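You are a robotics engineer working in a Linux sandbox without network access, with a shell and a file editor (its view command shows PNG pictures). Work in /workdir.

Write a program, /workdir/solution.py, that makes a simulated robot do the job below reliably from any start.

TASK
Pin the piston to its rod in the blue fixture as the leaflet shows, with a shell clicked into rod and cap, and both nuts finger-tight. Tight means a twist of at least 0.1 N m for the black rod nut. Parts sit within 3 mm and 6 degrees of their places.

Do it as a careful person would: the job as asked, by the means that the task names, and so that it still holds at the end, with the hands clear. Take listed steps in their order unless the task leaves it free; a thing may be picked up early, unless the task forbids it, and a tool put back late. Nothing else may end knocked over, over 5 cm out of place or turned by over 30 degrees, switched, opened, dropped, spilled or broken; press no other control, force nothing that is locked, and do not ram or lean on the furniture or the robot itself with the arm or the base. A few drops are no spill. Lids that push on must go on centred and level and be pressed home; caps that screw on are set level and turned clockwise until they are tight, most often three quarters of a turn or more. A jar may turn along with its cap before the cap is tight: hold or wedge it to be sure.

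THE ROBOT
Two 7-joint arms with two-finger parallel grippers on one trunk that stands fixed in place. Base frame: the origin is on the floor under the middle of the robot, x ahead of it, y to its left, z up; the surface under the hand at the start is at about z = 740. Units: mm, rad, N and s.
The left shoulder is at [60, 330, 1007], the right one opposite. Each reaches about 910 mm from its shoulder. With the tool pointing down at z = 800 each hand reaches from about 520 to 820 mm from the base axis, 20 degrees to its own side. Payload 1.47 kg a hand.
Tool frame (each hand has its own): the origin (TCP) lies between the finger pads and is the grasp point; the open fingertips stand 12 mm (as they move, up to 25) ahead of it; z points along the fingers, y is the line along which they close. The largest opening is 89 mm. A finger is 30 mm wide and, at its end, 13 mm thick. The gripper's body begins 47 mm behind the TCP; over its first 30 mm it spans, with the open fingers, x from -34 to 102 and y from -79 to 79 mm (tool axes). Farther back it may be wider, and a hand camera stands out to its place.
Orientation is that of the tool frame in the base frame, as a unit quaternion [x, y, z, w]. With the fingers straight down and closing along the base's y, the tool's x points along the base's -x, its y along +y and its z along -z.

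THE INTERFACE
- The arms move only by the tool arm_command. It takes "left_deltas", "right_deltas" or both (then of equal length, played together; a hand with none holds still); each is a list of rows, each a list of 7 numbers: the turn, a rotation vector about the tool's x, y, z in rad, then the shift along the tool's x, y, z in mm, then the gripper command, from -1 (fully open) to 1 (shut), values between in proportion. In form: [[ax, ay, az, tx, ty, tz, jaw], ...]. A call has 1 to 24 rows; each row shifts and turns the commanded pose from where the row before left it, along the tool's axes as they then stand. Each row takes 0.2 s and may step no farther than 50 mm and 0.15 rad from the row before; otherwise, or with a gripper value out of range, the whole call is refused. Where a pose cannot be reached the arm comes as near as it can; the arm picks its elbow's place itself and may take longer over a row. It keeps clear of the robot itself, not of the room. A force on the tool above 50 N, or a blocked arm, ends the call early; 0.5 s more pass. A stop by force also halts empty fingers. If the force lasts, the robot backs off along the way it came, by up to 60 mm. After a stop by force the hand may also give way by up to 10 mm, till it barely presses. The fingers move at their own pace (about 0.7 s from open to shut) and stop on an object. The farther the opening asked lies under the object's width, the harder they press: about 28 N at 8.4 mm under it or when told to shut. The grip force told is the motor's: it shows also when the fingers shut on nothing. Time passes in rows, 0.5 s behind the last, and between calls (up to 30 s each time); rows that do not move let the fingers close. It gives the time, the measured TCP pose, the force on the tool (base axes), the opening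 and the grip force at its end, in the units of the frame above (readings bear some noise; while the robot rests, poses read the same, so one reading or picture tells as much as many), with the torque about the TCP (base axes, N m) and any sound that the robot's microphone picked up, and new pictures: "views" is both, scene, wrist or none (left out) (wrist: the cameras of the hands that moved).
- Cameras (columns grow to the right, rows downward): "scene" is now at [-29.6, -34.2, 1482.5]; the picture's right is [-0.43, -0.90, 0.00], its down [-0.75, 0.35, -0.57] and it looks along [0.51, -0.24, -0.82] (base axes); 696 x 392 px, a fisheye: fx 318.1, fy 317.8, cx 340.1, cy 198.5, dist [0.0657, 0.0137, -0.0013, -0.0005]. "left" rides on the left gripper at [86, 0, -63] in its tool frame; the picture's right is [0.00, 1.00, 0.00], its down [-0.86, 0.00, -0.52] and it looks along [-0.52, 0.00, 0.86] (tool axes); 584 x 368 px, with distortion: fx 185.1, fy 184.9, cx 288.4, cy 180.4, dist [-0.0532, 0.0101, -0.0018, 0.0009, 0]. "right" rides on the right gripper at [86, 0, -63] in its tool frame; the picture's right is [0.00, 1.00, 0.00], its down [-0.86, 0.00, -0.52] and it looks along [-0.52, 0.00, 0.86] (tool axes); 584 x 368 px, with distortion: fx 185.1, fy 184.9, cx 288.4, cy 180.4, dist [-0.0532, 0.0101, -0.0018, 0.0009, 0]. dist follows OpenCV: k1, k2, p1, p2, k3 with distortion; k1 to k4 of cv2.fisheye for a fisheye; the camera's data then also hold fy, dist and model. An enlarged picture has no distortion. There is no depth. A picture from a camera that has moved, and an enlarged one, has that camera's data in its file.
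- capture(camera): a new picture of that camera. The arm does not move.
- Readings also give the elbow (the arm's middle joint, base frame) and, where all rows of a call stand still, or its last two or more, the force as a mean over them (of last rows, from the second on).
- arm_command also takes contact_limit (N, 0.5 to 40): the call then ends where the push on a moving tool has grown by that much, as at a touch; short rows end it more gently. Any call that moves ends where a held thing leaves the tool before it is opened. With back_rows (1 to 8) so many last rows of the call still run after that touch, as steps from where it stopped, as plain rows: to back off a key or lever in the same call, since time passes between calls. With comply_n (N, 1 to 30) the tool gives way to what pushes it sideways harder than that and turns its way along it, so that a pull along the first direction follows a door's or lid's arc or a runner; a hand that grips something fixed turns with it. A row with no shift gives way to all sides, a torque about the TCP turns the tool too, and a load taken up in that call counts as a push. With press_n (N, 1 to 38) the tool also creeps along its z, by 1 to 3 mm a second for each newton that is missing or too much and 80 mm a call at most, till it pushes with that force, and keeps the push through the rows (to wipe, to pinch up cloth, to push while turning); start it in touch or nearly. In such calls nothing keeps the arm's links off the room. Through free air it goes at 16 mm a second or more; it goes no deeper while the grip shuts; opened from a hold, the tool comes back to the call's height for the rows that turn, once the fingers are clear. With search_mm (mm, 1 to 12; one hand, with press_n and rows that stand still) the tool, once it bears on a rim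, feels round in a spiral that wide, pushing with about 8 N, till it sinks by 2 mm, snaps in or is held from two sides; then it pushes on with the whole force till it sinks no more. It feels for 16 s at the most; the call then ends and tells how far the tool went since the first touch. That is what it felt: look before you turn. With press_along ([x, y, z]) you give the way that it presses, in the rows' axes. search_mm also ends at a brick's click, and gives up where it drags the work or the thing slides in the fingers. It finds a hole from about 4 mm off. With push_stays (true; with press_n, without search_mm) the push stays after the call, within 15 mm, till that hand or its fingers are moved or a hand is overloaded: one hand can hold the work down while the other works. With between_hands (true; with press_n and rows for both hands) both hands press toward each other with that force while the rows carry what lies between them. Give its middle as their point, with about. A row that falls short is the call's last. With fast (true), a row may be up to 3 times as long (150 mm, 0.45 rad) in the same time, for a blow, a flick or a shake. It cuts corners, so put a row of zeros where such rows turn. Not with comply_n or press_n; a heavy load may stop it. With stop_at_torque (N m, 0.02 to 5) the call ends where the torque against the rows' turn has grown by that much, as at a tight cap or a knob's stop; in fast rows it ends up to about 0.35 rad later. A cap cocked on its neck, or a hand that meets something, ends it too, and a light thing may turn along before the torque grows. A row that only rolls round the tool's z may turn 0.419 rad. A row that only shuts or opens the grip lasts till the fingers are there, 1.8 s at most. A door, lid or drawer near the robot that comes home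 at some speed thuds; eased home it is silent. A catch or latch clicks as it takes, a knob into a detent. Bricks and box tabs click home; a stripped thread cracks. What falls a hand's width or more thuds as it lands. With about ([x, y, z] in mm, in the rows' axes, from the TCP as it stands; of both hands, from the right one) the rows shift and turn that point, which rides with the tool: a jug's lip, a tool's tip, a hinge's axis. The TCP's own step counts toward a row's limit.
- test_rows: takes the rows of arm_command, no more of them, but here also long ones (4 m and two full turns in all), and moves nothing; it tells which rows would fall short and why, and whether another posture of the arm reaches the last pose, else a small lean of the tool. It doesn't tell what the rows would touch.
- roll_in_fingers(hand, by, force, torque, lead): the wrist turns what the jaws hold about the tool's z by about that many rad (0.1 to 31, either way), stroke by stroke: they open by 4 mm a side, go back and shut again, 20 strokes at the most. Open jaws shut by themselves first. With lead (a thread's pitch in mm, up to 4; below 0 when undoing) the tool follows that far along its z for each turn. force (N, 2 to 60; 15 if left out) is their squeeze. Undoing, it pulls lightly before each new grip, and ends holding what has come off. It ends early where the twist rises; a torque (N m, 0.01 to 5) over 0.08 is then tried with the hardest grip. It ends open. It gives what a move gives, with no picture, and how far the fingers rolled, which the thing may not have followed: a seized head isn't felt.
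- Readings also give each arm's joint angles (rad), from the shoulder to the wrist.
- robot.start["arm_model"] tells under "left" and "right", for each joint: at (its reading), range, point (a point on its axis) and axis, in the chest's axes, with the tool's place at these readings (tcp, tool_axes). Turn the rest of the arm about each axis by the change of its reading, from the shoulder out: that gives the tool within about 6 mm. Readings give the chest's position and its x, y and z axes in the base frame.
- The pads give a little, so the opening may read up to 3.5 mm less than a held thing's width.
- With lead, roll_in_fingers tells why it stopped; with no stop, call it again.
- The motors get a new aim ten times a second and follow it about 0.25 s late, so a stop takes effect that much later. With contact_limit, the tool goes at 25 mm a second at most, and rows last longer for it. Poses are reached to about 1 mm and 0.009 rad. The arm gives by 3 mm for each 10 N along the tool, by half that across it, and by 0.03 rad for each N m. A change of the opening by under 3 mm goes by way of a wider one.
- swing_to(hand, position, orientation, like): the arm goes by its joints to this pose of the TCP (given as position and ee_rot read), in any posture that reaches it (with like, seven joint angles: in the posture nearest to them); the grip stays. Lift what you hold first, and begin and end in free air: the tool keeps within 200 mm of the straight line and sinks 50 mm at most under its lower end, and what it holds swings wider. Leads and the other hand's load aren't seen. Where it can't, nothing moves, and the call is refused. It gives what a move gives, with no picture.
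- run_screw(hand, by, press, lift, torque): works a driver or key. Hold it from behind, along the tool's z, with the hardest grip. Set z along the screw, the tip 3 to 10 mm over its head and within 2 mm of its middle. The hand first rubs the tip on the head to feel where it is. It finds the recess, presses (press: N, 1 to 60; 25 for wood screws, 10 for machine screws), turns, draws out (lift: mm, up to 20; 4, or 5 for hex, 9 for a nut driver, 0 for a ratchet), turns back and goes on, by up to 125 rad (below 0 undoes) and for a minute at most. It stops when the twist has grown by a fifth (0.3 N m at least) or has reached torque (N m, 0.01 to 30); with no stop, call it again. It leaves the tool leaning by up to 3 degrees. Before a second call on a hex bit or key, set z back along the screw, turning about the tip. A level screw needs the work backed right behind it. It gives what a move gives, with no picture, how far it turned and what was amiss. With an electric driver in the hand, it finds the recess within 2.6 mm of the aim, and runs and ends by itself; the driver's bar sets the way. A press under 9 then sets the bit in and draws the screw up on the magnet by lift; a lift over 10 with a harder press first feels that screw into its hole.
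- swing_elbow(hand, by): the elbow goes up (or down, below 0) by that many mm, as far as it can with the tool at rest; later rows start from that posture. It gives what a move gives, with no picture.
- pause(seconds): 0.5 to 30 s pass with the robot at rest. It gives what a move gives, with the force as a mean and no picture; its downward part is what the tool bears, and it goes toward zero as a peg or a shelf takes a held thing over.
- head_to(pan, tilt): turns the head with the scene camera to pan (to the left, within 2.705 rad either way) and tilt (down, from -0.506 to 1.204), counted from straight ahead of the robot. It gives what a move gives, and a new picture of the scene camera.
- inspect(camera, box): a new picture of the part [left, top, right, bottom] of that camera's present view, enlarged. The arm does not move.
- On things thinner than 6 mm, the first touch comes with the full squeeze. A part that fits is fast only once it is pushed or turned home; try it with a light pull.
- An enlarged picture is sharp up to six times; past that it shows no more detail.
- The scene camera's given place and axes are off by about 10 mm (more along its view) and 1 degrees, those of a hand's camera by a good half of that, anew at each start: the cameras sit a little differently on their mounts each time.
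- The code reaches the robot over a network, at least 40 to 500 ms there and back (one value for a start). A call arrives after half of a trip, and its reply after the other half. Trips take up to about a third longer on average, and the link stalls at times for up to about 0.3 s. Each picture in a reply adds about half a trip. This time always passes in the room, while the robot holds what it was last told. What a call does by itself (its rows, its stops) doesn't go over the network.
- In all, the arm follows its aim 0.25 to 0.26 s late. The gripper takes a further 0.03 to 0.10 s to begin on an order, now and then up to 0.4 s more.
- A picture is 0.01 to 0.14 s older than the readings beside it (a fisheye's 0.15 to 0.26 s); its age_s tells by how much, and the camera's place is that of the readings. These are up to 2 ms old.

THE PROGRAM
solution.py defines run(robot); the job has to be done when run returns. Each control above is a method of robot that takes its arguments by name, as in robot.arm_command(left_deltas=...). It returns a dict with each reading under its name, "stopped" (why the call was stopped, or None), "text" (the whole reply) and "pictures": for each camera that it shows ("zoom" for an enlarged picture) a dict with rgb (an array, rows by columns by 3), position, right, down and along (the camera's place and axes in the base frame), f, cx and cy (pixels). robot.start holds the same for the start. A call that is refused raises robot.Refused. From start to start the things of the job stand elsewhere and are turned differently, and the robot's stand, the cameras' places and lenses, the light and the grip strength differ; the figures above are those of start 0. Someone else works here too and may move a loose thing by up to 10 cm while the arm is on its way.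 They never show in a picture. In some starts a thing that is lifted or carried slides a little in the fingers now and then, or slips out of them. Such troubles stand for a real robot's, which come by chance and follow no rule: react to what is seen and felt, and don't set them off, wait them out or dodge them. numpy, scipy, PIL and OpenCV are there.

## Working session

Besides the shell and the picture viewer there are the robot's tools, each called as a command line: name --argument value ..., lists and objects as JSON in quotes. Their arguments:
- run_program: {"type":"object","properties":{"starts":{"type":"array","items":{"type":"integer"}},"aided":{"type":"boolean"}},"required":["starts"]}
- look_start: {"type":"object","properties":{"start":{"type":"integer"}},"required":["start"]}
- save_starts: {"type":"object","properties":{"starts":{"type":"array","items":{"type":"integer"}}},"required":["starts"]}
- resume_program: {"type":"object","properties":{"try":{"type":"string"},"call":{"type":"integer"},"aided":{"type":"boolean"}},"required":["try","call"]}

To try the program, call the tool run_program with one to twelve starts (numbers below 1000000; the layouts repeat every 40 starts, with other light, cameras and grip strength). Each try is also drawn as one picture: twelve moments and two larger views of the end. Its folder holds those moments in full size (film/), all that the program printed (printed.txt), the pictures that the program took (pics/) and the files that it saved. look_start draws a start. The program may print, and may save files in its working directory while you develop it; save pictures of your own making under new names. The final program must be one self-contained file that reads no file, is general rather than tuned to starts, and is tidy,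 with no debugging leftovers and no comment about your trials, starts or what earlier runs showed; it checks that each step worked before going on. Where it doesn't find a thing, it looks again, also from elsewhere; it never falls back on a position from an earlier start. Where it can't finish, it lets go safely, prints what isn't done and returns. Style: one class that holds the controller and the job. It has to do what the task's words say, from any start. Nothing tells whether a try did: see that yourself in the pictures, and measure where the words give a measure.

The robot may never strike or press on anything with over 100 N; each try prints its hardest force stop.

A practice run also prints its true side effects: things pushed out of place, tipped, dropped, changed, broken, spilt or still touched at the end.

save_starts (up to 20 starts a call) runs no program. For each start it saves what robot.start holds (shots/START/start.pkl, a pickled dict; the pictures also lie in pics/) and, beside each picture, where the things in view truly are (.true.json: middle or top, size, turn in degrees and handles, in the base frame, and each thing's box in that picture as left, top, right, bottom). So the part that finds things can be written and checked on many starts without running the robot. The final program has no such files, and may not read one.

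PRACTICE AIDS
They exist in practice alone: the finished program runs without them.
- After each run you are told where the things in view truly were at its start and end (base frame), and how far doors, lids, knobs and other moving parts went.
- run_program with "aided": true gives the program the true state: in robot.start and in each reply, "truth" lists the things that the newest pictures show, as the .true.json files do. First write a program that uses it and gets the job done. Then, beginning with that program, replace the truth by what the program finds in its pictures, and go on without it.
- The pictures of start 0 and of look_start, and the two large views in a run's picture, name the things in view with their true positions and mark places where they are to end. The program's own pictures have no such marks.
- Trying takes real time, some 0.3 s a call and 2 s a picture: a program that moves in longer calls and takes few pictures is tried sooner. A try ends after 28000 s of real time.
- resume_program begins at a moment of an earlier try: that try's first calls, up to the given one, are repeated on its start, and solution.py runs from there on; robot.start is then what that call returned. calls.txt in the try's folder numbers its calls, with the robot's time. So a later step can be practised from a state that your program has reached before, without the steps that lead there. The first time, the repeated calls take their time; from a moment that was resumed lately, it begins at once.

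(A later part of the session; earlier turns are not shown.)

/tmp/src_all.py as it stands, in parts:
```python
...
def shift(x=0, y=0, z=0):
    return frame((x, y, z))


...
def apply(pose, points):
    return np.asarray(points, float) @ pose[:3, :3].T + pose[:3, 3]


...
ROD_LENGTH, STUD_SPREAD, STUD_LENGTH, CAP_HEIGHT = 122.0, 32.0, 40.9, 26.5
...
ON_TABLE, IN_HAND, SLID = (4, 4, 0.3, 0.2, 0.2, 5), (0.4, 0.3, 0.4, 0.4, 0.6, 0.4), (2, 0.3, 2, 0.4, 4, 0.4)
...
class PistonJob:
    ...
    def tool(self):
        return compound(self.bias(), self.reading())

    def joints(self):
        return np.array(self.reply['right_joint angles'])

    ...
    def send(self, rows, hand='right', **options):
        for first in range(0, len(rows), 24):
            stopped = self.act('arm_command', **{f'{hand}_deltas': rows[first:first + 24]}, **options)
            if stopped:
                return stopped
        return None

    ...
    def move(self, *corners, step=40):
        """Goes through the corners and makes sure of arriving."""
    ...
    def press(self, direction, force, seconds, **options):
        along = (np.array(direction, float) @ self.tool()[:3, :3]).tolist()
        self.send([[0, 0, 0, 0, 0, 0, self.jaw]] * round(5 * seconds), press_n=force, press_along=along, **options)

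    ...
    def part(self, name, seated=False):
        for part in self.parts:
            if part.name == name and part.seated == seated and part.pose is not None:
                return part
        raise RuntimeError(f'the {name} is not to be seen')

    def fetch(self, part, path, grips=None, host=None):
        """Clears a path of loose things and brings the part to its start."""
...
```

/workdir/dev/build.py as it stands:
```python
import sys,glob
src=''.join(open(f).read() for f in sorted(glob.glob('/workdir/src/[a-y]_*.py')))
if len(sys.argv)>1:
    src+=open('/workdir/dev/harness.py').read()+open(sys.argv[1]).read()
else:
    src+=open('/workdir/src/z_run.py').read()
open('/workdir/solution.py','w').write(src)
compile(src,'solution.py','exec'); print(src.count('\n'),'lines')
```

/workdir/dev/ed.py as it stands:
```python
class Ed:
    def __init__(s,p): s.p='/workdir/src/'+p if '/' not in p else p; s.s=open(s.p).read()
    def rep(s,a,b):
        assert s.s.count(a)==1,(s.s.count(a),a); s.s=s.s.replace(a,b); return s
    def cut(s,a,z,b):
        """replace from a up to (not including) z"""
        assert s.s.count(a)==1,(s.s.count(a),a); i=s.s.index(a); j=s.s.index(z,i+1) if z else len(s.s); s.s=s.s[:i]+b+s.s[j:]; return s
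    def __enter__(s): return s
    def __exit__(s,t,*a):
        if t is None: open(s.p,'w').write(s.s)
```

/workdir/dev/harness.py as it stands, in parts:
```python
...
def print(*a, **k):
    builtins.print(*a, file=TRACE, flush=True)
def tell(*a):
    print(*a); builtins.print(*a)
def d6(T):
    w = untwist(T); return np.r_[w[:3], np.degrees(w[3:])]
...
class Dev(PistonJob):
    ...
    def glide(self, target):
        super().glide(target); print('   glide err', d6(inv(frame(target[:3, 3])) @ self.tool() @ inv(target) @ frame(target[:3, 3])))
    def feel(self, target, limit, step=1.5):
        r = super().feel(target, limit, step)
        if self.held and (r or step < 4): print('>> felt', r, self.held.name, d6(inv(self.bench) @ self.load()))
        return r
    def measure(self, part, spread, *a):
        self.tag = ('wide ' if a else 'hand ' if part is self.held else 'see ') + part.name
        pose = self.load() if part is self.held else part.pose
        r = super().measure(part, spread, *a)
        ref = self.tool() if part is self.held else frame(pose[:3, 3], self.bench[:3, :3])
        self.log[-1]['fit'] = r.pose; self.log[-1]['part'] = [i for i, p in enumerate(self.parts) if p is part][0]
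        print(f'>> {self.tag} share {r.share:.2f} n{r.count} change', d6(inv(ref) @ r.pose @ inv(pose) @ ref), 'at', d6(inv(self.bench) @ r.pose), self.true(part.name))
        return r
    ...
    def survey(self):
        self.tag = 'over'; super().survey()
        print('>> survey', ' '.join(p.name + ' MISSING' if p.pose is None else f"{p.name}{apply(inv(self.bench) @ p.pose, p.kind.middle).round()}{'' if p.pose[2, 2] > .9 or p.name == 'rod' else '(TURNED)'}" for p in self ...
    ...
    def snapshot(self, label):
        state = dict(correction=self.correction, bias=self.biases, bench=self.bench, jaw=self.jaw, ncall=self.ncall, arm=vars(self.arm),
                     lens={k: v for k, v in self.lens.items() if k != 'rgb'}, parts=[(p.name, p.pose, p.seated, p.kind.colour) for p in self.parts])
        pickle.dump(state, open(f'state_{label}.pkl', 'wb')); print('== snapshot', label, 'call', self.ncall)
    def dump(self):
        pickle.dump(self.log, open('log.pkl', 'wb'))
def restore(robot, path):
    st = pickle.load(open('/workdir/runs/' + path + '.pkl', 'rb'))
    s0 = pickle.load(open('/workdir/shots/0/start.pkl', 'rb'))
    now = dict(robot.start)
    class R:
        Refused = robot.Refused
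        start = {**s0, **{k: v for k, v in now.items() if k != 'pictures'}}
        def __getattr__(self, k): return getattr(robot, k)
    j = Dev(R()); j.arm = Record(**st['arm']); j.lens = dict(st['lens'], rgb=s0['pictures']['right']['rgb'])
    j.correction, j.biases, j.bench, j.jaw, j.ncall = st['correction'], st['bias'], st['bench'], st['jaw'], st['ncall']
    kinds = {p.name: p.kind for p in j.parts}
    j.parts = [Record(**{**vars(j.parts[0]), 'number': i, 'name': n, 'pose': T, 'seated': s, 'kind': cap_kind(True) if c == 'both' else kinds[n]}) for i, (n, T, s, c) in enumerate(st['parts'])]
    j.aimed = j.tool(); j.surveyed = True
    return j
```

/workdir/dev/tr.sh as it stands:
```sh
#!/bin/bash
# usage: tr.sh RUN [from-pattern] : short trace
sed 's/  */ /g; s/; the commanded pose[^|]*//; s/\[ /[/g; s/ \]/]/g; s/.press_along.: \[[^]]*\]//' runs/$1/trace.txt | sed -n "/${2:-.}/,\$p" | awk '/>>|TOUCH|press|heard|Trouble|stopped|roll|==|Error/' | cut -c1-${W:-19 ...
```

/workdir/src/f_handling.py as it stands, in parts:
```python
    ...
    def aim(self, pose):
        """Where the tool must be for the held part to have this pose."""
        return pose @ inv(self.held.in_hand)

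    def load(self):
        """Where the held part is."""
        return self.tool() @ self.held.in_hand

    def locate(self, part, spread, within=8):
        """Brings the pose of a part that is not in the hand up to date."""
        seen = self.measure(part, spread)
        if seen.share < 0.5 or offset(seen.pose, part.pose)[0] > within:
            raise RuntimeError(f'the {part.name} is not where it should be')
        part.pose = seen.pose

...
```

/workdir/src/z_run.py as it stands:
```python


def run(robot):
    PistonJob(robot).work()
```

```bash
cd /workdir && for s in 20 36; do echo == $s; W=380 dev/tr.sh 020_start$s "snapshot lambda5" | grep -v survey | head -40; done
```

```text
== 20
== snapshot lambda5 call 297
>> plan nut cost 12.1 t51a34U -> LAY[-170. -5. 0.05 0. 0. -0.07] 3.0s
>> see nut share 0.97 n389 change [0.29 -0.25 -0.06 0.02 -0.02 0.36] at [15.14 291.89 -0.01 0.01 -0.03 34.67] [([14.4, 291.3, 6.0], -175.0, 0), ([64.2, 74.2, 6.0], 82.0, 0)]
>> hand nut share 1.00 n305 change [0.23 -0.06 0.56 0.12 -0.16 0.04] at [13. 291.58 39.45 0.17 0.34 34.78] [([11.4, 291.3, 46.0], -173.0, 3), ([64.2, 74.2, 6.0], 82.0, 0)]
>> hand nut share 1.00 n306 change [0.26 -0.13 0.11 0.35 0.06 -0.09] at [-170.12 -6.24 40.53 -0.08 -0.21 0.34] [([-170.9, -6.5, 47.0], 33.0, 2), ([64.2, 74.2, 6.0], 82.0, 0)]
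 [326] t452 arm_c n10 {'contact_limit': 2} at [-161.2 8.23 28.69] F[0.9 0.4 -0.5] M[-0.02 0. -0.02] gap 13.3 stopped in row 9 : TOUCH
>> felt True nut [-168.73 -4.89 -0.26 -0.06 -0.19 -0.21]
>> plan nut cost 4.5 flats t0a4U -> t0a0U 2.3s
>> see nut share 0.99 n384 change [0.03 -0.27 -0.05 0. 0. -1.38] at [-169.23 -5.66 -0. 0. 0. 2.41] [([-169.9, -5.5, 6.0], 32.0, 0), ([64.2, 74.2, 6.0], 82.0, 0)]
>> hand nut share 0.97 n240 change [-1.65 0.37 0.11 -0.06 3.33 0.1] at [-169.72 -5.88 38.03 0.38 -3.32 2.34] [([-169.9, -5.5, 45.0], 32.0, 0), ([64.2, 74.2, 6.0], 82.0, 0)]
>> hand nut share 0.99 n242 change [-0.12 0.06 0.48 0.03 -0.24 -0.03] at [-0.27 33.55 219.58 -0.55 -0.04 -0.06] [([-0.9, 34.3, 227.0], 90.0, 3), ([64.2, 74.2, 6.0], 82.0, 0)]
>> see rod share 0.81 n224 change [0.62 -0.12 0.01 -0.35 0.32 0.15] at [0.05 0.18 153.23 -0.23 0.23 0.23] [([-0.9, 0.3, 108.0], -90.0, 0)]
 [353] t484 arm_c n11 {'contact_limit': 3} at [1.36 34.53 222.49] F[-0.6 -0.8 1.2] M[-0.01 -0.01 0.03] gap 12.8 stopped in row 8 : TOUCH
>> felt True nut [0.17 32.65 193.16 0.04 0.21 0.29]
 [354] t503 roll_ n0 {'by': 25, 'lead': 1.25, 'torque': 0.2} at [3.56 34.23 220.49] F[-0.3 -0.2 0.7] M[0. -0.01 -0.02] gap 0.0 heard: thud | fingers rolled: 3.84 | strokes: 2 | stopped: the grip shut on nothing
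 [355] t505 roll_ n0 {'by': 25, 'lead': 1.25, 'torque': 0.2} at [3.56 34.23 220.49] F[0.2 0.7 -0.3] M[0.01 -0.01 -0.02] gap 0.0 fingers rolled: 0.0 | strokes: 0 | stopped: the jaws are shut, and hold nothing
 [356] t508 roll_ n0 {'by': 25, 'lead': 1.25, 'torque': 0.2} at [3.56 34.23 220.49] F[0.2 0. 0.5] M[0. -0.02 -0.01] gap 0.0 fingers rolled: 0.0 | strokes: 0 | stopped: the jaws are shut, and hold nothing
 [357] t510 roll_ n0 {'by': 25, 'lead': 1.25, 'torque': 0.2} at [3.56 34.23 220.49] F[0.3 0.3 0.3] M[0.03 -0.01 -0.03] gap 0.0 fingers rolled: 0.0 | strokes: 0 | stopped: the jaws are shut, and hold nothing
 [358] t512 roll_ n0 {'by': 25, 'lead': 1.25, 'torque': 0.2} at [3.56 34.13 220.49] F[0.7 0.1 0.2] M[-0.02 -0.03 0.02] gap 0.0 fingers rolled: 0.0 | strokes: 0 | stopped: the jaws are shut, and hold nothing
>> see nut share 0.52 n413 change [-0.13 2.44 -1.02 0.05 0.26 4.22] at [1.95 34.69 190.16 -1.67 -1.6 -35.19] [([104.3, 149.2, 6.0], -110.0, 0), ([64.2, 74.2, 6.0], 82.0, 0)]
== snapshot lambda6 call 361
>> plan nut cost 14.3 t51a-52U -> LAY[-170. -5. 0.05 0. 0. -0.07] 3.4s
>> see nut share 1.00 n410 change [-0.17 -0.35 -0. -0.01 0.01 0.37] at [64.49 73.9 0.05 -0.01 0.01 -67.82] [([104.3, 149.2, 6.0], -110.0, 0), ([64.2, 74.2, 6.0], 82.0, 0)]
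>> hand nut share 0.96 n193 change [-1.59 0.61 1.05 -0.35 2.4 -0.23] at [65.69 72.7 38.27 -0.98 -2.3 -67.62] [([104.3, 149.2, 6.0], -110.0, 0), ([65.2, 72.2, 46.0], 93.0, 1)]
>> hand nut share 0.93 n207 change [-1.83 0.19 -1.11 -0.01 4.17 -0.02] at [-173.26 -6.47 39.74 -4.22 1.2 -0.] [([104.3, 149.2, 6.0], -110.0, 0), ([-173.9, -6.5, 47.0], 41.0, 2)]
>> hand nut share 0.97 n193 change [1.32 0.27 1.62 -0.06 -3.27 -0.01] at [-169.86 -4.38 40.17 3.01 -1.04 -0.31] [([104.3, 149.2, 6.0], -110.0, 0), ([-170.9, -5.5, 48.0], 40.0, 6)]
>> hand nut share 0.90 n259 change [-0.93 0.56 -1.33 -0.06 3.93 -0.05] at [-169.34 -6.17 40.03 -3.74 1.28 0.22] [([104.3, 149.2, 6.0], -110.0, 0), ([-169.9, -6.5, 47.0], 41.0, 3)]
Trouble: the nut lies badly in the hand.
>> hand nut share 0.90 n192 change [0.71 0.32 0.67 -0.07 -1.25 0.07] at [-169.29 -5.89 39.84 -2.37 0.79 0.19] [([104.3, 149.2, 6.0], -110.0, 0), ([-169.9, -6.5, 47.0], 41.0, 3)]
>> hand nut share 0.95 n193 change [1.51 -0.05 1.44 0.04 -2.69 -0.07] at [-170.93 -5.37 41.39 2.75 -0.64 -0.14] [([104.3, 149.2, 6.0], -110.0, 0), ([-171.9, -6.5, 49.0], 41.0, 5)]
 [390] t550 arm_c n9 {'contact_limit': 2} at [-165.69 9.45 30.79] F[-0.5 -0.7 0.] M[-0.04 0.01 -0.02] gap 13.4 stopped in row 9 : TOUCH
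>> felt True nut [-169.6 -4.26 -1.4 0.17 0.05 -0.26]
>> plan nut cost 4.6 flats t0a13U -> t0a0U 2.0s
>> see nut share 0.99 n384 change [0.17 -0.14 -0.05 0.01 0. -1.4] at [-169.94 -5.41 -0. 0.01 0. 11.58] [([104.3, 149.2, 6.0], -110.0, 0), ([-170.9, -5.5, 6.0], 41.0, 0)]
>> hand nut share 0.97 n240 change [-1.33 -0.12 1.11 -0.14 -0.9 0.04] at [-171.34 -6.48 38.08 -0.22 0.89 11.49] [([104.3, 149.2, 6.0], -110.0, 0), ([-170.9, -6.5, 46.0], 42.0, 1)]
>> hand nut share 0.95 n240 change [-0.14 0.36 0.31 -0.05 -0.07 0.13] at [2.27 -32.13 220.34 -0.37 0.3 0.08] [([104.3, 149.2, 6.0], -110.0, 0), ([3.0, -31.7, 229.0], 30.0, 1)]
>> see rod share 0.86 n284 change [-0.38 0.05 0.05 0.26 -0.15 0.11] at [-0.32 0.23 153.28 0.03 0.07 0.34] [([-0.9, 0.3, 108.0], -90.0, 0)]
 [418] t584 arm_c n12 {'contact_limit': 3} at [-0.12 -32.04 221.79] F[-0.8 0.7 -0.3] M[0. 0.02 -0.01] gap 12.8 stopped in row 9 : TOUCH
>> felt True nut [-0.93 -31.98 192.06 0.12 0.08 0.54]
 [419] t588 roll_ n0 {'by': 25, 'lead': 1.25, 'torque': 0.2} at [2.38 -33.14 224.49] F[-0.5 -0.2 1.1] M[-0.01 -0.02 0.02] gap 13.2 heard: pop, thud | fingers rolled: 0.716 | strokes: 1 | stopped: it has come off its thread and is still held
== 36
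== snapshot lambda5 call 332
>> plan nut cost 12.1 t42a10U -> LAY[-215. -5. 0.05 0. -0. 30.07] 4.0s
>> see nut share 0.98 n394 change [-0.28 0.4 -0.06 -0.01 -0.01 -5.47] at [2.45 -89.92 -0.02 -0.01 -0.01 4.69] [([-231.9, -95.8, 6.4], 90.0, 0), ([2.1, -90.5, 6.4], 153.0, 0)]
>> hand nut share 0.99 n314 change [0.12 0.31 0.49 -0.07 0.12 0.18] at [2.63 -90.58 40.52 0.03 -0.13 4.57] [([-231.9, -95.8, 6.4], 90.0, 0), ([1.1, -90.5, 47.4], 154.0, 1)]
>> hand nut share 1.00 n282 change [0.58 -0.07 -0.13 0.01 -0.34 0.01] at [-215.62 -5.26 40.82 0.45 0.12 29.8] [([-231.9, -95.8, 6.4], 90.0, 0), ([-217.0, -5.8, 47.4], 59.0, 0)]
 [360] t510 arm_c n10 {'contact_limit': 2} at [-214.23 6.17 30.87] F[0.2 -0.1 -0.1] M[-0.03 0. -0.03] gap 13.4 stopped in row 9 : TOUCH
>> felt True nut [-214.24 -4.73 -0.18 0.19 -0.32 30.24]
>> plan nut cost 5.4 flats t0a29U -> t0a-0U 2.4s
>> see nut share 1.00 n385 change [0.25 0.63 -0.06 -0. 0. 0.36] at [-214.15 -4.5 -0. 0. 0. 29.35] [([-231.9, -95.8, 6.4], 90.0, 0), ([-215.0, -4.8, 6.4], 60.0, 0)]
>> hand nut share 0.98 n245 change [-1.75 -0.21 1.32 -0.08 -1.38 0.06] at [-215.98 -5.89 38.39 -0.5 1.2 29.33] [([-231.9, -95.8, 6.4], 90.0, 0), ([-215.0, -4.8, 47.4], 60.0, 0)]
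>> hand nut share 0.99 n274 change [-0.48 0.43 0.6 0.39 0.41 0.06] at [1.26 31.81 217.6 0.36 -0.31 -0.57] [([-231.9, -95.8, 6.4], 90.0, 0), ([1.9, 31.5, 227.4], 30.0, 1)]
>> see rod share 0.79 n331 change [-0.72 -0.22 0.09 0.05 -0.07 0.01] at [-0.31 1.38 153.86 -0.12 -0.06 -0.26] [([-2.0, 1.5, 108.4], -90.0, 0)]
 [389] t545 arm_c n12 {'contact_limit': 3} at [2.83 34.94 224.14] F[-0.3 -0.4 1.2] M[0.02 0. -0.02] gap 12.9 stopped in row 9 : TOUCH
>> felt True nut [0.05 34.42 192.89 -0.2 -0.04 -0.16]
 [390] t564 roll_ n0 {'by': 25, 'lead': 1.25, 'torque': 0.2} at [3.13 35.84 220.94] F[0. 0.8 -0.1] M[0.04 0. -0.04] gap 0.1 heard: thud | fingers rolled: 2.793 | strokes: 2 | stopped: the grip shut on nothing
 [391] t566 roll_ n0 {'by': 25, 'lead': 1.25, 'torque': 0.2} at [3.13 35.84 220.94] F[-0.8 -0.8 -0.3] M[-0.02 0. 0.02] gap 0.1 fingers rolled: 0.0 | strokes: 0 | stopped: the jaws are shut, and hold nothing
 [392] t568 roll_ n0 {'by': 25, 'lead': 1.25, 'torque': 0.2} at [3.13 35.84 220.94] F[-0.2 0.4 0.] M[0.01 0.03 -0.02] gap 0.1 fingers rolled: 0.0 | strokes: 0 | stopped: the jaws are shut, and hold nothing
 [393] t571 roll_ n0 {'by': 25, 'lead': 1.25, 'torque': 0.2} at [3.13 35.84 220.94] F[-0.6 0.8 -0.7] M[-0.01 -0.06 -0.03] gap 0.1 fingers rolled: 0.0 | strokes: 0 | stopped: the jaws are shut, and hold nothing
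 [394] t573 roll_ n0 {'by': 25, 'lead': 1.25, 'torque': 0.2} at [3.13 35.84 220.94] F[-0.1 0.4 -0.9] M[0.01 -0.03 -0.02] gap 0.1 fingers rolled: 0.0 | strokes: 0 | stopped: the jaws are shut, and hold nothing
>> see nut share 0.48 n385 change [0.63 1.3 0.21 0.02 0.02 -0.81] at [1.07 35.37 189.93 -0.72 0.48 18.59] [([-231.9, -95.8, 6.4], 90.0, 0)]
== snapshot lambda6 call 397
>> plan nut cost 6.4 flats t0a-1U -> t0a-0U 1.6s
>> see nut share 0.98 n389 change [0.06 0.19 -0.04 -0. -0. 0.37] at [-230.95 -95.85 0.01 -0.01 -0. 179.54] [([-231.9, -95.8, 6.4], 90.0, 0)]
>> hand nut share 0.94 n248 change [-1.28 0.19 1.36 -0.16 -0.61 0.01] at [-233.45 -96.31 38.55 0.95 -0.04 179.36] [([-232.9, -96.8, 47.4], 90.0, 0)]
>> hand nut share 0.93 n243 change [0.51 -0.38 0.19 -0.03 -0.27 -0.06] at [-0.38 -29.69 219.42 -0.09 0.24 -0.11] [([0.0, -30.5, 228.4], 90.0, 1)]
>> see rod share 0.84 n288 change [0.21 0.28 -0. 0.05 0.09 0.23] at [-0.1 1.66 153.86 -0.08 0.03 -0.02] [([-2.0, 1.5, 108.4], -90.0, 0)]
 [421] t604 arm_c n12 {'contact_limit': 3} at [1.53 -29.87 223.87] F[0.3 -1.4 0.6] M[0.01 0.01 0.03] gap 12.8 stopped in row 7 : TOUCH
>> felt True nut [-0.29 -30.11 193.09 -0.19 -0.1 -0.17]
 [422] t667 roll_ n0 {'by': 25, 'lead': 1.25, 'torque': 0.2} at [-0.27 -30.87 216.57] F[-1.7 0.8 0.8] M[0.01 0.01 -0.02] gap 21.2 fingers rolled: 18.85 | strokes: 7
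 [423] t734 roll_ n0 {'by': 25, 'lead': 1.25, 'torque': 0.2} at [-0.57 -30.57 212.47] F[-0.2 -0.9 -0.9] M[-0.01 -0.01 0.01] gap 21.2 fingers rolled: 18.675 | strokes: 7
 [424] t772 roll_ n0 {'by': 25, 'lead': 1.25, 'torque': 0.2} at [-0.57 -30.97 211.77] F[0.7 -0.2 0.1] M[-0.01 0.03 -0.02] gap 20.7 fingers rolled: 3.473 | strokes: 5 | stopped: the twist at the wrist rose to the torque asked for
>> see nut share 0.95 n286 change [0.82 1.03 -1.3 0.52 0.59 2.03] at [-0.99 -31.76 179.71 -0.46 0.44 38.95] [([-1.0, -31.5, 187.4], -110.0, 0)]
```

```bash
cd /workdir && python3 - <<'EOF'
exec(open('/workdir/dev/ed.py').read())
with Ed('/workdir/dev/harness.py') as e:
    e.rep("parts=[(p.name, p.pose, p.seated, p.kind.colour) for p in self.parts])",
          "parts=[(p.name, p.pose, p.seated, p.kind.colour) for p in self.parts],\n"
          "                     held=self.held and ([i for i, p in enumerate(self.parts) if p is self.held][0], self.held.in_hand, vars(self.grip)), way_out=self.way_out)")
    e.rep("    j.aimed = j.tool(); j.surveyed = True\n",
          "    j.aimed = j.tool(); j.surveyed = True; j.way_out = st.get('way_out', [])\n"
          "    if st.get('held'):\n        i, T, g = st['held']; j.held = j.parts[i]; j.held.in_hand = T; j.grip = Record(**g)\n")
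EOF
cat > dev/t_nut.py <<'EOF'
def run(robot):
    j = restore(robot, '020_start6/state_lambda5')
    try:
        print(j.arm.limits)
        j.survey()
        nut, rod = j.part('nut'), j.part('rod', True)
        tip = rod.pose @ shift(0, STUD_SPREAD, STUD_LENGTH)
        j.fetch(nut, [tip @ shift(z=25), tip @ shift(z=CAP_HEIGHT - STUD_LENGTH)], 'flats')
        j.locate(rod, (0.7, 0.7, 0.3, 0.3, 0.3, 0.5))
        tip = rod.pose @ shift(0, STUD_SPREAD, STUD_LENGTH)
        j.glide(j.aim(tip @ shift(z=4)))
        j.measure(nut, IN_HAND)
        j.snapshot('above')
        print('q', j.joints())
        for dx, dy in ((0, 0), (3, 0), (-3, 0), (0, 3), (0, -3), (1.5, 0), (-1.5, 0), (0, 1.5), (0, -1.5), (0, 0)):
            j.glide(j.aim(tip @ shift(dx, dy, 3)))
            j.feel(j.aim(tip @ shift(dx, dy, -8)), 2, step=0.7)
            j.press((0, 0, -1), 3, 2)
            print('>> offset', dx, dy, 'at', d6(inv(tip) @ j.load()))
            j.move(shift(z=5) @ j.aimed, step=4)
        j.measure(nut, IN_HAND)
        j.glide(j.aim(tip @ shift(0, 0, 3)))
        j.feel(j.aim(tip @ shift(0, 0, -8)), 2, step=0.7)
        j.snapshot('touch')
        for k in range(3):
            j.send([[0, 0, 0.2, 0, 0, 0, j.jaw]] * 4, press_n=3)
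            print('>> rolled', d6(inv(tip) @ j.load()), j.joints())
        j.measure(nut, IN_HAND)
        j.feel(shift(z=4) @ j.aimed, 3, step=0.7)
        j.measure(nut, IN_HAND)
    except Exception as e:
        print(traceback.format_exc()); tell(repr(e))
    j.dump()
EOF
python3 dev/build.py dev/t_nut.py
```

```text
1908 lines
```

resume_program --try "020_start6" --call 299 --aided true

```text
start 6: the program ran to its end; ended at 678 s after 105 calls; force stops 0; side effects: pr nut1 is still touched; picture: runs/021_start6/film.png
truly, at the start (base frame, mm): piston middle [554.0, -239.0, 765.0], turned 45.0 degrees; connecting rod middle [677.0, -97.0, 750.0], turned -72.0 degrees; piston pin middle [510.0, -371.0, 767.0], turned -90.0 degrees; rod cap middle [496.0, -64.0, 754.0], turned -117.0 degrees; bearing shell middle [497.0, -146.0, 750.0], turned -115.0 degrees; bearing shell middle [415.0, -302.0, 750.0], turned -58.0 degrees; black rod nut middle [440.0, -361.0, 745.0], turned 125.0 degrees; black rod nut middle [427.0, -434.0, 745.0], turned 50.0 degrees; air line plug middle [400.0, 28.0, 746.0], turned 90.0 degrees; air line plug middle [440.0, 28.0, 746.0], turned 90.0 degrees; air line plug middle [480.0, 28.0, 746.0], turned 90.0 degrees; air line plug middle [520.0, 28.0, 746.0], turned 90.0 degrees; air line plug middle [560.0, 28.0, 746.0], turned 90.0 degrees
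truly, at the end (base frame, mm): piston middle [650.0, -271.0, 769.0], turned 90.0 degrees; connecting rod middle [650.0, -272.0, 847.0], turned -91.0 degrees; piston pin middle [599.0, -272.0, 761.0], turned 95.0 degrees; rod cap middle [650.0, -272.0, 908.0], turned -90.0 degrees; bearing shell middle [650.0, -272.0, 904.0], turned -90.0 degrees; bearing shell middle [650.0, -272.0, 883.0], turned 90.0 degrees; black rod nut middle [440.0, -361.0, 745.0], turned 125.0 degrees; black rod nut middle [651.0, -240.0, 933.0], turned -108.0 degrees; piston and rod leaflet middle [885.0, -260.0, 953.0], turned -89.0 degrees; air line plug middle [560.0, 28.0, 746.0], turned 90.0 degrees; air line plug middle [520.0, 28.0, 746.0], turned 90.0 degrees; air line plug middle [480.0, 28.0, 746.0], turned 90.0 degrees; air line plug middle [440.0, 28.0, 746.0], turned 90.0 degrees; valve bridge middle [515.0, 530.0, 748.0], turned -86.0 degrees; air line plug middle [400.0, 28.0, 746.0], turned 90.0 degrees; valve bridge middle [515.0, 580.0, 748.0], turned -94.0 degrees
```

```bash
cd /workdir; head -3 runs/021_start6/trace.txt; W=330 dev/tr.sh 021_start6 | grep -v survey | cut -c1-330; python3 - <<'EOF'
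import pickle
for r in ('020_start6','021_start6'):
    L=pickle.load(open(f'/workdir/runs/{r}/log.pkl','rb'))
    last=None
    for l in L:
        t=[tuple(t['centre']) for t in l['truth'] or [] if t['name']=='piston pin']
        if t and t!=last: print(r,l['n'],l['tag'],t); last=t
EOF
```

```text
[[-3.05  3.05]
 [-2.02  2.06]
 [-3.05  3.05]
>> plan nut cost 10.5 t42a-100D -> LAY[-170. -5. 0.05 0. 0. -0.17] 4.2s
>> see nut share 0.97 n386 change [-0.3 1.02 -0.03 -0.01 0. 0.28] at [-223.32 -160.98 0.02 -0.01 -0. -100.2] [([-210.6, -90.1, 5.8], 125.0, 0), ([-223.8, -163.1, 5.8], 50.0, 0)]
>> hand nut share 0.96 n281 change [-1.1 0.08 0.1 -0.05 0.55 0.01] at [-221.9 -161.21 40.66 0.61 0.39 -100.56] [([-210.6, -90.1, 5.8], 125.0, 0), ([-221.8, -163.1, 46.8], 53.0, 4)]
>> hand nut share 0.95 n274 change [0.4 -0.52 0.1 -0.04 -0.02 -0.01] at [-172.27 -4.57 38.52 0.14 0.16 0.06] [([-210.6, -90.1, 5.8], 125.0, 0), ([-172.3, -6.2, 44.8], 34.0, 4)]
 [323] t539 arm_c n11 {'contact_limit': 2} at [-164.53 6.09 31.76] F[0.1 0.3 0.] M[0.01 0. 0.01] gap 13.3 stopped in row 8 : TOUCH
>> felt True nut [-170.41 -4.22 0.74 0.06 0.18 0.03]
>> plan nut cost 4.8 flats t0a3U -> t0a-1U 2.5s
>> see nut share 0.98 n384 change [-0.12 0.32 0.01 0.01 -0.01 0.05] at [-170.21 -4.85 0.06 0.01 -0. 2.84] [([-210.6, -90.1, 5.8], 125.0, 0), ([-170.3, -5.2, 5.8], 33.0, 0)]
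>> hand nut share 0.97 n240 change [0.06 -0.07 -0.06 0.01 -0.11 -0.06] at [-172.48 -5.46 40.72 -0.23 0.44 2.8] [([-210.6, -90.1, 5.8], 125.0, 0), ([-172.3, -6.2, 46.8], 33.0, 1)]
>> hand nut share 0.99 n240 change [-0.22 0.17 0.15 -0.05 0.06 -0.01] at [1.56 31.24 217.75 -0.09 -0.17 -0.57] [([-210.6, -90.1, 5.8], 125.0, 0), ([1.8, 30.3, 223.8], 30.0, 1)]
>> see rod share 0.84 n322 change [-0.08 -0.16 0.09 0.03 -0.08 0.26] at [-0.55 -0.59 153.36 0. -0.05 -0.52] [([-0.3, -0.7, 107.8], -90.0, 0)]
>> hand nut share 1.00 n240 change [-0.1 0.14 0.8 0.05 -0.07 0.12] at [-0.11 31.11 198.17 0.37 -0.19 -0.58] [([-210.6, -90.1, 5.8], 125.0, 0), ([-0.2, 30.3, 204.8], 30.0, 1)]
== snapshot above call 349
 [351] t584 arm_c n16 {'contact_limit': 2} at [1.05 31.58 223.37] F[-0.3 -0.2 0.8] M[-0.01 0.03 0.01] gap 12.6 stopped in row 8 : TOUCH
>> felt True nut [0.81 31.49 194.36 -0.14 -0.03 -0.58]
 [352] t587 arm_c n10 {'press_n': 3, } at [1.65 31.78 222.87] F[-3.1 0.4 2.9] M[-0.01 0.06 0.01] gap 12.6 
>> offset 0 0 at [1.69 0.35 -0.4 -0.03 0.01 0.06]
 [355] t591 arm_c n17 {'contact_limit': 2} at [4.65 32.17 224.17] F[-0.4 1.3 0.4] M[0. 0. 0.01] gap 12.6 stopped in row 7 : TOUCH
>> felt True nut [4.41 32.08 195.16 -0.14 -0.03 -0.58]
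 [356] t594 arm_c n10 {'press_n': 3, } at [4.25 32.47 224.07] F[-0.5 0.8 2.5] M[0. 0.02 0.] gap 12.6 
>> offset 3 0 at [4.34 1.01 0.8 -0.15 -0.1 -0.05]
 [360] t600 arm_c n14 {'contact_limit': 2} at [-0.95 31.89 223.47] F[0.6 0.7 -0.5] M[0.05 -0.04 0.02] gap 12.6 stopped in row 6 : TOUCH
>> felt True nut [-1.19 31.79 194.46 -0.14 -0.03 -0.58]
 [361] t603 arm_c n10 {'press_n': 3, } at [-1.25 31.89 219.67] F[1.1 -0.6 -0.3] M[0. -0.04 0.] gap 12.6 
>> offset -3 0 at [-1.27 0.55 -3.6 0.2 0.13 -0.05]
 [364] t607 arm_c n16 {'contact_limit': 2} at [0.75 34.18 224.27] F[-0.4 0.4 0.3] M[-0.07 0. 0.01] gap 12.6 stopped in row 7 : TOUCH
>> felt True nut [0.63 34.14 195.26 -0.03 -0.26 -0.58]
 [365] t610 arm_c n10 {'press_n': 3, } at [1.15 34.28 224.17] F[0.1 0.5 2.8] M[0.02 0.03 -0.01] gap 12.6 
>> offset 0 3 at [1.35 2.85 0.9 -0.03 -0.33 -0.05]
 [369] t616 arm_c n16 {'contact_limit': 2} at [-0.46 27.89 224.17] F[-0.5 0.2 0.6] M[0.02 0. -0.01] gap 12.6 stopped in row 8 : TOUCH
>> felt True nut [-0.82 27.96 195.16 0.2 0.2 -0.58]
 [370] t619 arm_c n10 {'press_n': 3, } at [0.04 28.09 224.07] F[-1.2 -0.3 3.7] M[0.01 0.04 0.] gap 12.6 
>> offset 0 -3 at [0.06 -3.24 0.8 0.2 0.13 -0.05]
 [373] t623 arm_c n16 {'contact_limit': 2} at [2.05 31.28 224.07] F[0.7 -0.2 -0.7] M[-0.01 -0.02 -0.04] gap 12.6 stopped in row 5 : TOUCH
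>> felt True nut [1.8 31.01 195.06 -0.49 -0.03 -0.58]
 [374] t626 arm_c n10 {'press_n': 3, } at [2.04 30.98 224.07] F[-1. 0.2 3.2] M[0.04 0.05 -0.03] gap 12.6 
>> offset 1.5 0 at [2.15 -0.62 0.8 -0.38 -0.1 -0.06]
 [378] t632 arm_c n16 {'contact_limit': 2} at [-1.05 31.89 217.37] F[0.6 0.4 0.1] M[-0.04 -0.02 0.01] gap 12.6 stopped in row 11 : TOUCH
>> felt True nut [-1.41 31.97 188.36 0.2 0.2 -0.58]
 [379] t635 arm_c n10 {'press_n': 3, } at [-1.15 31.79 217.37] F[1.9 0.6 3.] M[0.03 0.04 0.05] gap 12.6 
>> offset -1.5 0 at [-1.17 0.45 -5.9 0.2 0.13 -0.05]
 [383] t641 arm_c n16 {'contact_limit': 2} at [-0.25 32.69 222.37] F[-0.1 0.2 0.3] M[0. -0.01 -0.01] gap 12.6 stopped in row 8 : TOUCH
>> felt True nut [-0.43 32.65 193.36 -0.03 -0.15 -0.46]
 [384] t644 arm_c n10 {'press_n': 3, } at [0.25 32.49 217.27] F[-0.5 0.3 3.6] M[-0.01 0.08 0.01] gap 12.6 
>> offset 0 1.5 at [0.4 1.04 -6. -0.03 -0.22 0.06]
 [388] t650 arm_c n16 {'contact_limit': 2} at [0.44 30.98 223.17] F[0.4 2.8 1.1] M[0.06 -0.03 0.] gap 12.6 stopped in row 6 : TOUCH
>> felt True nut [0.09 31.12 194.16 0.31 0.2 -0.46]
 [389] t652 arm_c n10 {'press_n': 3, } at [0.94 30.78 223.27] F[-0.9 2.9 3.2] M[0.1 0. 0.] gap 12.6 
>> offset 0 -1.5 at [0.88 -0.48 0. 0.31 0.24 -0.05]
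 [392] t659 arm_c n16 {'contact_limit': 2} at [-0.05 32.39 217.47] F[0.2 0.5 0.3] M[-0.03 -0.01 0.01] gap 12.6 stopped in row 16 : TOUCH
>> felt True nut [-0.52 32.35 188.46 -0.03 0.43 -0.46]
 [393] t662 arm_c n10 {'press_n': 3, } at [0.05 32.29 217.37] F[-1.3 1.4 2.9] M[0. 0.04 0.01] gap 12.6 
>> offset 0 0 at [-0.15 0.84 -5.9 -0.04 0.47 0.06]
>> hand nut share 1.00 n240 change [0.4 -0.57 1.39 0.03 0.08 0.13] at [-0.42 31.53 191.48 0. 0.23 -0.59] [([-210.6, -90.1, 5.8], 125.0, 0), ([-0.2, 31.3, 197.8], 30.0, 0)]
 [398] t669 arm_c n17 {'contact_limit': 2} at [0.05 31.39 222.76] F[-0.7 0.2 0.] M[-0.01 -0.01 0.04] gap 12.6 stopped in row 9 : TOUCH
>> felt True nut [-0.14 31.29 193.75 -0.15 -0.15 -0.46]
== snapshot touch call 398
 [399] t671 arm_c n4 {'press_n': 3} at [0.04 31.19 217.36] F[-2.4 0.7 1.6] M[0. 0.05 0.01] gap 12.6 
>> rolled [0.23 0.12 -5.91 0.38 -0. -45.86] [0.22 0.44 -0.09 1.49 0.04 1.21 0.94]
 [400] t672 arm_c n4 {'press_n': 3} at [0.04 31.19 217.16] F[0.6 0.7 1.7] M[0.01 0.01 0.03] gap 12.6 
>> rolled [0.68 0.24 -6.11 0.85 -0.21 -92.02] [0.31 0.44 -0.21 1.5 0.09 1.2 1.71]
 [401] t674 arm_c n4 {'press_n': 3} at [0.04 31.19 216.96] F[-0.4 0.1 3.3] M[-0.07 -0.02 0.01] gap 12.6 
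>> rolled [1. 0.12 -6.3 1.27 -0.1 -137.75] [0.41 0.45 -0.33 1.5 0.15 1.21 2.47]
>> hand nut share 1.00 n240 change [0.55 0.2 0.05 -0.04 0.07 -0.07] at [0.14 31.3 187.9 1.22 -0.1 -138.21] [([-210.6, -90.1, 5.8], 125.0, 0), ([-0.2, 30.3, 193.8], -108.0, 0)]
 [403] t677 arm_c n6 {'contact_limit': 3} at [0.55 31.38 216.96] F[-0.9 -0.8 1.2] M[-0.01 0.02 0.02] gap 12.6 stopped in row 6 : TOUCH
>> felt True nut [1.22 31.72 187.96 1.32 -0.12 -138.17]
>> hand nut share 1.00 n240 change [0.61 0.1 0.05 -0.07 0.14 -0.06] at [0.62 31.37 187.9 1.13 -0.1 -138.11] [([-210.6, -90.1, 5.8], 125.0, 0), ([0.8, 30.3, 193.8], -108.0, 0)]
020_start6 5 fix [(510.0, -371.0, 767.0)]
020_start6 114 hand pin [(510.0, -370.0, 807.0)]
020_start6 121 hand pin [(565.0, -273.0, 792.0)]
020_start6 130 see pin [(628.0, -271.0, 772.0)]
020_start6 149 over [(651.0, -271.0, 771.0)]
020_start6 359 see nut [(651.0, -270.0, 772.0)]
020_start6 393 see nut [(650.0, -271.0, 771.0)]
021_start6 304 over [(600.0, -271.0, 761.0)]
021_start6 395 hand nut [(600.0, -272.0, 761.0)]
021_start6 402 hand nut [(599.0, -272.0, 761.0)]
```

```bash
cd /workdir && sed 's/  */ /g; s/; the commanded pose[^|]*//' runs/021_start6/trace.txt | sed -n '/\[34[0-9]\]/,/\[372\]/p' | cut -c1-170
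```

```text
 [340] t568 arm_c n1 at [-170.06 -4.71 29.09] F[ 0.6 0.3 -0.7] M[ 0.01 0. -0.01] gap 12.6 
 [341] t570 arm_c n3 at [-172.17 -5.41 69.69] F[-0.1 -1.2 0.2] M[ 0.03 0.01 -0.02] gap 12.6 
 [342] inspect hand nut
>> hand nut share 0.97 n240 change [ 0.06 -0.07 -0.06 0.01 -0.11 -0.06] at [-172.48 -5.46 40.72 -0.23 0.44 2.8 ] [([-210.6, -90.1, 5.8], 125.0, 0), ([-172.3, -6.2, 46.8],
 [343] t574 arm_c n13 at [ 1.95 31.49 246.88] F[ 0.1 -0.2 -0.4] M[-0.03 0.03 0.01] gap 12.6 
 [344] inspect hand nut
>> hand nut share 0.99 n240 change [-0.22 0.17 0.15 -0.05 0.06 -0.01] at [ 1.56 31.24 217.75 -0.09 -0.17 -0.57] [([-210.6, -90.1, 5.8], 125.0, 0), ([1.8, 30.3, 223.8], 30
 [345] inspect see rod
>> see rod share 0.84 n322 change [-0.08 -0.16 0.09 0.03 -0.08 0.26] at [ -0.55 -0.59 153.36 0. -0.05 -0.52] [([-0.3, -0.7, 107.8], -90.0, 0)]
 [346] t577 arm_c n2 at [ -0.65 33.19 234.78] F[ 0.1 1.2 -0.5] M[0.02 0. 0. ] gap 12.6 
 [347] t578 arm_c n2 at [ 1.54 30.68 230.38] F[ 0.2 0.1 -0.1] M[-0.01 0.01 0.01] gap 12.6 
 [348] t580 arm_c n1 at [ 0.14 31.09 227.98] F[-0.3 -2.1 -0.1] M[-0.01 -0.02 -0.01] gap 12.6 
 glide err [ 0.2 -0.34 0.71 0.31 -0.22 0.06]
 [349] inspect hand nut
>> hand nut share 1.00 n240 change [-0.1 0.14 0.8 0.05 -0.07 0.12] at [ -0.11 31.11 198.17 0.37 -0.19 -0.58] [([-210.6, -90.1, 5.8], 125.0, 0), ([-0.2, 30.3, 204.8], 30.0
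== snapshot above call 349
q [ 0.13 0.43 0.03 1.48 -0.01 1.23 0.16]
 [350] t582 arm_c n1 at [ 0.14 31.09 226.37] F[ 0. -0.1 0. ] M[ 0. 0. -0.04] gap 12.6 
 glide err [ 0.2 -0.34 0.1 0.31 -0.1 -0.05]
 [351] t584 arm_c n16 {'contact_limit': 2} at [ 1.05 31.58 223.37] F[-0.3 -0.2 0.8] M[-0.01 0.03 0.01] gap 12.6 stopped in row 8 : TOUCH
>> felt True nut [ 0.81 31.49 194.36 -0.14 -0.03 -0.58]
 [352] t587 arm_c n10 {'press_n': 3, 'press_along': [-0.007653977283133111, -0.0020192877424794692, 0.9999686690635674]} at [ 1.65 31.78 222.87] F[-3.1 0.4 2.9] M[-0.01 0
>> offset 0 0 at [ 1.69 0.35 -0.4 -0.03 0.01 0.06]
 [353] t588 arm_c n2 at [ 0.84 30.68 225.77] F[-0.4 0.1 0.1] M[-0.01 0.01 -0.01] gap 12.6 
 [354] t589 arm_c n1 at [ 3.35 31.48 227.37] F[ 0.7 -0.5 -0.5] M[ 0. -0.02 -0.02] gap 12.6 
 glide err [ 0.4 0.08 1.1 -0.15 0.01 0.06]
 [355] t591 arm_c n17 {'contact_limit': 2} at [ 4.65 32.17 224.17] F[-0.4 1.3 0.4] M[0. 0. 0.01] gap 12.6 stopped in row 7 : TOUCH
>> felt True nut [ 4.41 32.08 195.16 -0.14 -0.03 -0.58]
 [356] t594 arm_c n10 {'press_n': 3, 'press_along': [-0.007653977283133111, -0.0020192877424794692, 0.9999686690635674]} at [ 4.25 32.47 224.07] F[-0.5 0.8 2.5] M[0. 0.02
>> offset 3 0 at [ 4.34 1.01 0.8 -0.15 -0.1 -0.05]
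 [357] t596 arm_c n2 at [ 3.65 31.68 227.17] F[ 0.6 -0.4 -0.5] M[ 0.03 -0.02 -0.01] gap 12.6 
 [358] t596 arm_c n1 at [ -0.65 32.09 226.17] F[0.4 0. 0.6] M[0.01 0.02 0. ] gap 12.6 
 [359] t598 arm_c n1 at [ -4.35 32.4 224.47] F[-0.1 0. -0.1] M[ 0.01 -0.02 0. ] gap 12.6 
 glide err [-1.3 0.94 -1.8 0.31 -0.1 -0.05]
 [360] t600 arm_c n14 {'contact_limit': 2} at [ -0.95 31.89 223.47] F[ 0.6 0.7 -0.5] M[ 0.05 -0.04 0.02] gap 12.6 stopped in row 6 : TOUCH
>> felt True nut [ -1.19 31.79 194.46 -0.14 -0.03 -0.58]
 [361] t603 arm_c n10 {'press_n': 3, 'press_along': [-0.007653977283133111, -0.0020192877424794692, 0.9999686690635674]} at [ -1.25 31.89 219.67] F[ 1.1 -0.6 -0.3] M[ 0. 
>> offset -3 0 at [-1.27 0.55 -3.6 0.2 0.13 -0.05]
 [362] t604 arm_c n2 at [ -1.66 31.09 225.57] F[-0.7 0.1 -0.3] M[-0.01 0.01 0.01] gap 12.6 
 [363] t605 arm_c n1 at [ -0.54 34.69 226.47] F[ 0.6 -0.1 0.1] M[ 0.01 -0.02 0.02] gap 12.6 
 glide err [-0.52 0.26 0.2 0.2 0.24 -0.05]
 [364] t607 arm_c n16 {'contact_limit': 2} at [ 0.75 34.18 224.27] F[-0.4 0.4 0.3] M[-0.07 0. 0.01] gap 12.6 stopped in row 7 : TOUCH
>> felt True nut [ 0.63 34.14 195.26 -0.03 -0.26 -0.58]
 [365] t610 arm_c n10 {'press_n': 3, 'press_along': [-0.011645665762559584, -3.353675379264486e-06, 0.9999321869295432]} at [ 1.15 34.28 224.17] F[0.1 0.5 2.8] M[ 0.02 0.
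>> offset 0 3 at [ 1.35 2.85 0.9 -0.03 -0.33 -0.05]
 [366] t611 arm_c n2 at [ 1.45 33.98 226.47] F[-0.1 0.3 -0.4] M[ 0.01 -0.01 0.01] gap 12.6 
 [367] t612 arm_c n1 at [ 0.75 31.78 226.47] F[-0.5 0. -0.1] M[-0.06 0.02 -0.02] gap 12.6 
 [368] t614 arm_c n1 at [ -0.86 28.59 226.37] F[-0.2 0.3 0.7] M[ 0.02 0.02 -0.03] gap 12.6 
 glide err [-0.78 0.16 0.1 -0.03 -0.21 -0.05]
 [369] t616 arm_c n16 {'contact_limit': 2} at [ -0.46 27.89 224.17] F[-0.5 0.2 0.6] M[ 0.02 0. -0.01] gap 12.6 stopped in row 8 : TOUCH
>> felt True nut [ -0.82 27.96 195.16 0.2 0.2 -0.58]
 [370] t619 arm_c n10 {'press_n': 3, 'press_along': [-0.003630124178687673, 0.003964552550835888, 0.9999855521563892]} at [ 0.04 28.09 224.07] F[-1.2 -0.3 3.7] M[0.01 0.0
>> offset 0 -3 at [ 0.06 -3.24 0.8 0.2 0.13 -0.05]
 [371] t620 arm_c n2 at [ -0.36 27.99 227.07] F[-1. 0.4 -1.1] M[-0.01 0.04 0.01] gap 12.6 
 [372] t621 arm_c n1 at [ 2.74 30.98 226.47] F[ 0.1 -0.2 -0.6] M[-0.02 0.01 -0.01] gap 12.6 
```

```bash
cd /workdir && cat > dev/t_nut.py <<'EOF'
def run(robot):
    j = restore(robot, '020_start6/state_lambda5')
    try:
        j.survey()
        nut, rod = j.part('nut'), j.part('rod', True)
        tip = rod.pose @ shift(0, STUD_SPREAD, STUD_LENGTH)
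        j.fetch(nut, [tip @ shift(z=25), tip @ shift(z=CAP_HEIGHT - STUD_LENGTH)], 'flats')
        j.locate(rod, (0.7, 0.7, 0.3, 0.3, 0.3, 0.5))
        tip = rod.pose @ shift(0, STUD_SPREAD, STUD_LENGTH)
        for opts, secs in ((dict(search_mm=4), 0.6), (dict(comply_n=1), 3)):
            for dx, dy in ((0, 0), (2.5, 0), (-2.5, 0), (0, 2.5), (0, -2.5), (1.2, 1.2), (-1.2, -1.2)):
                j.glide(j.aim(tip @ shift(dx, dy, 4)))
                j.feel(j.aim(tip @ shift(dx, dy, -8)), 2, step=1)
                try:
                    j.press((0, 0, -1), 4, secs, **opts)
                except robot.Refused as e:
                    break
                print('>> offset', dx, dy, 'at', d6(inv(tip) @ j.load()))
                j.move(shift(z=4 - apply(inv(tip), j.load()[:3, 3])[2]) @ j.aimed, step=4)
            j.measure(nut, IN_HAND)
            j.measure(rod, (0.7, 0.7, 0.3, 0.3, 0.3, 0.5))
    except Exception as e:
        print(traceback.format_exc()); tell(repr(e))
    j.dump()
EOF
python3 dev/build.py dev/t_nut.py
```

```text
1899 lines
```

resume_program --try "020_start6" --call 299 --aided true

```text
start 6: the program ran to its end; ended at 711 s after 115 calls; force stops 0; side effects: pr nut1 is still touched; picture: runs/022_start6/film.png
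truly, at the start (base frame, mm): piston middle [554.0, -239.0, 765.0], turned 45.0 degrees; connecting rod middle [677.0, -97.0, 750.0], turned -72.0 degrees; piston pin middle [510.0, -371.0, 767.0], turned -90.0 degrees; rod cap middle [496.0, -64.0, 754.0], turned -117.0 degrees; bearing shell middle [497.0, -146.0, 750.0], turned -115.0 degrees; bearing shell middle [415.0, -302.0, 750.0], turned -58.0 degrees; black rod nut middle [440.0, -361.0, 745.0], turned 125.0 degrees; black rod nut middle [427.0, -434.0, 745.0], turned 50.0 degrees; air line plug middle [400.0, 28.0, 746.0], turned 90.0 degrees; air line plug middle [440.0, 28.0, 746.0], turned 90.0 degrees; air line plug middle [480.0, 28.0, 746.0], turned 90.0 degrees; air line plug middle [520.0, 28.0, 746.0], turned 90.0 degrees; air line plug middle [560.0, 28.0, 746.0], turned 90.0 degrees
truly, at the end (base frame, mm): piston middle [650.0, -271.0, 769.0], turned 90.0 degrees; connecting rod middle [650.0, -271.0, 847.0], turned -90.0 degrees; piston pin middle [599.0, -272.0, 761.0], turned 95.0 degrees; rod cap middle [650.0, -271.0, 908.0], turned -90.0 degrees; bearing shell middle [650.0, -271.0, 904.0], turned -90.0 degrees; bearing shell middle [650.0, -271.0, 883.0], turned 91.0 degrees; black rod nut middle [440.0, -361.0, 745.0], turned 125.0 degrees; black rod nut middle [649.0, -242.0, 941.0], turned 30.0 degrees; piston and rod leaflet middle [885.0, -260.0, 953.0], turned -89.0 degrees; air line plug middle [560.0, 28.0, 746.0], turned 90.0 degrees; air line plug middle [520.0, 28.0, 746.0], turned 90.0 degrees; air line plug middle [480.0, 28.0, 746.0], turned 90.0 degrees; valve bridge middle [515.0, 530.0, 748.0], turned -86.0 degrees; air line plug middle [440.0, 28.0, 746.0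], turned 90.0 degrees; valve bridge middle [515.0, 580.0, 748.0], turned -94.0 degrees; air line plug middle [400.0, 28.0, 746.0], turned 90.0 degrees
```

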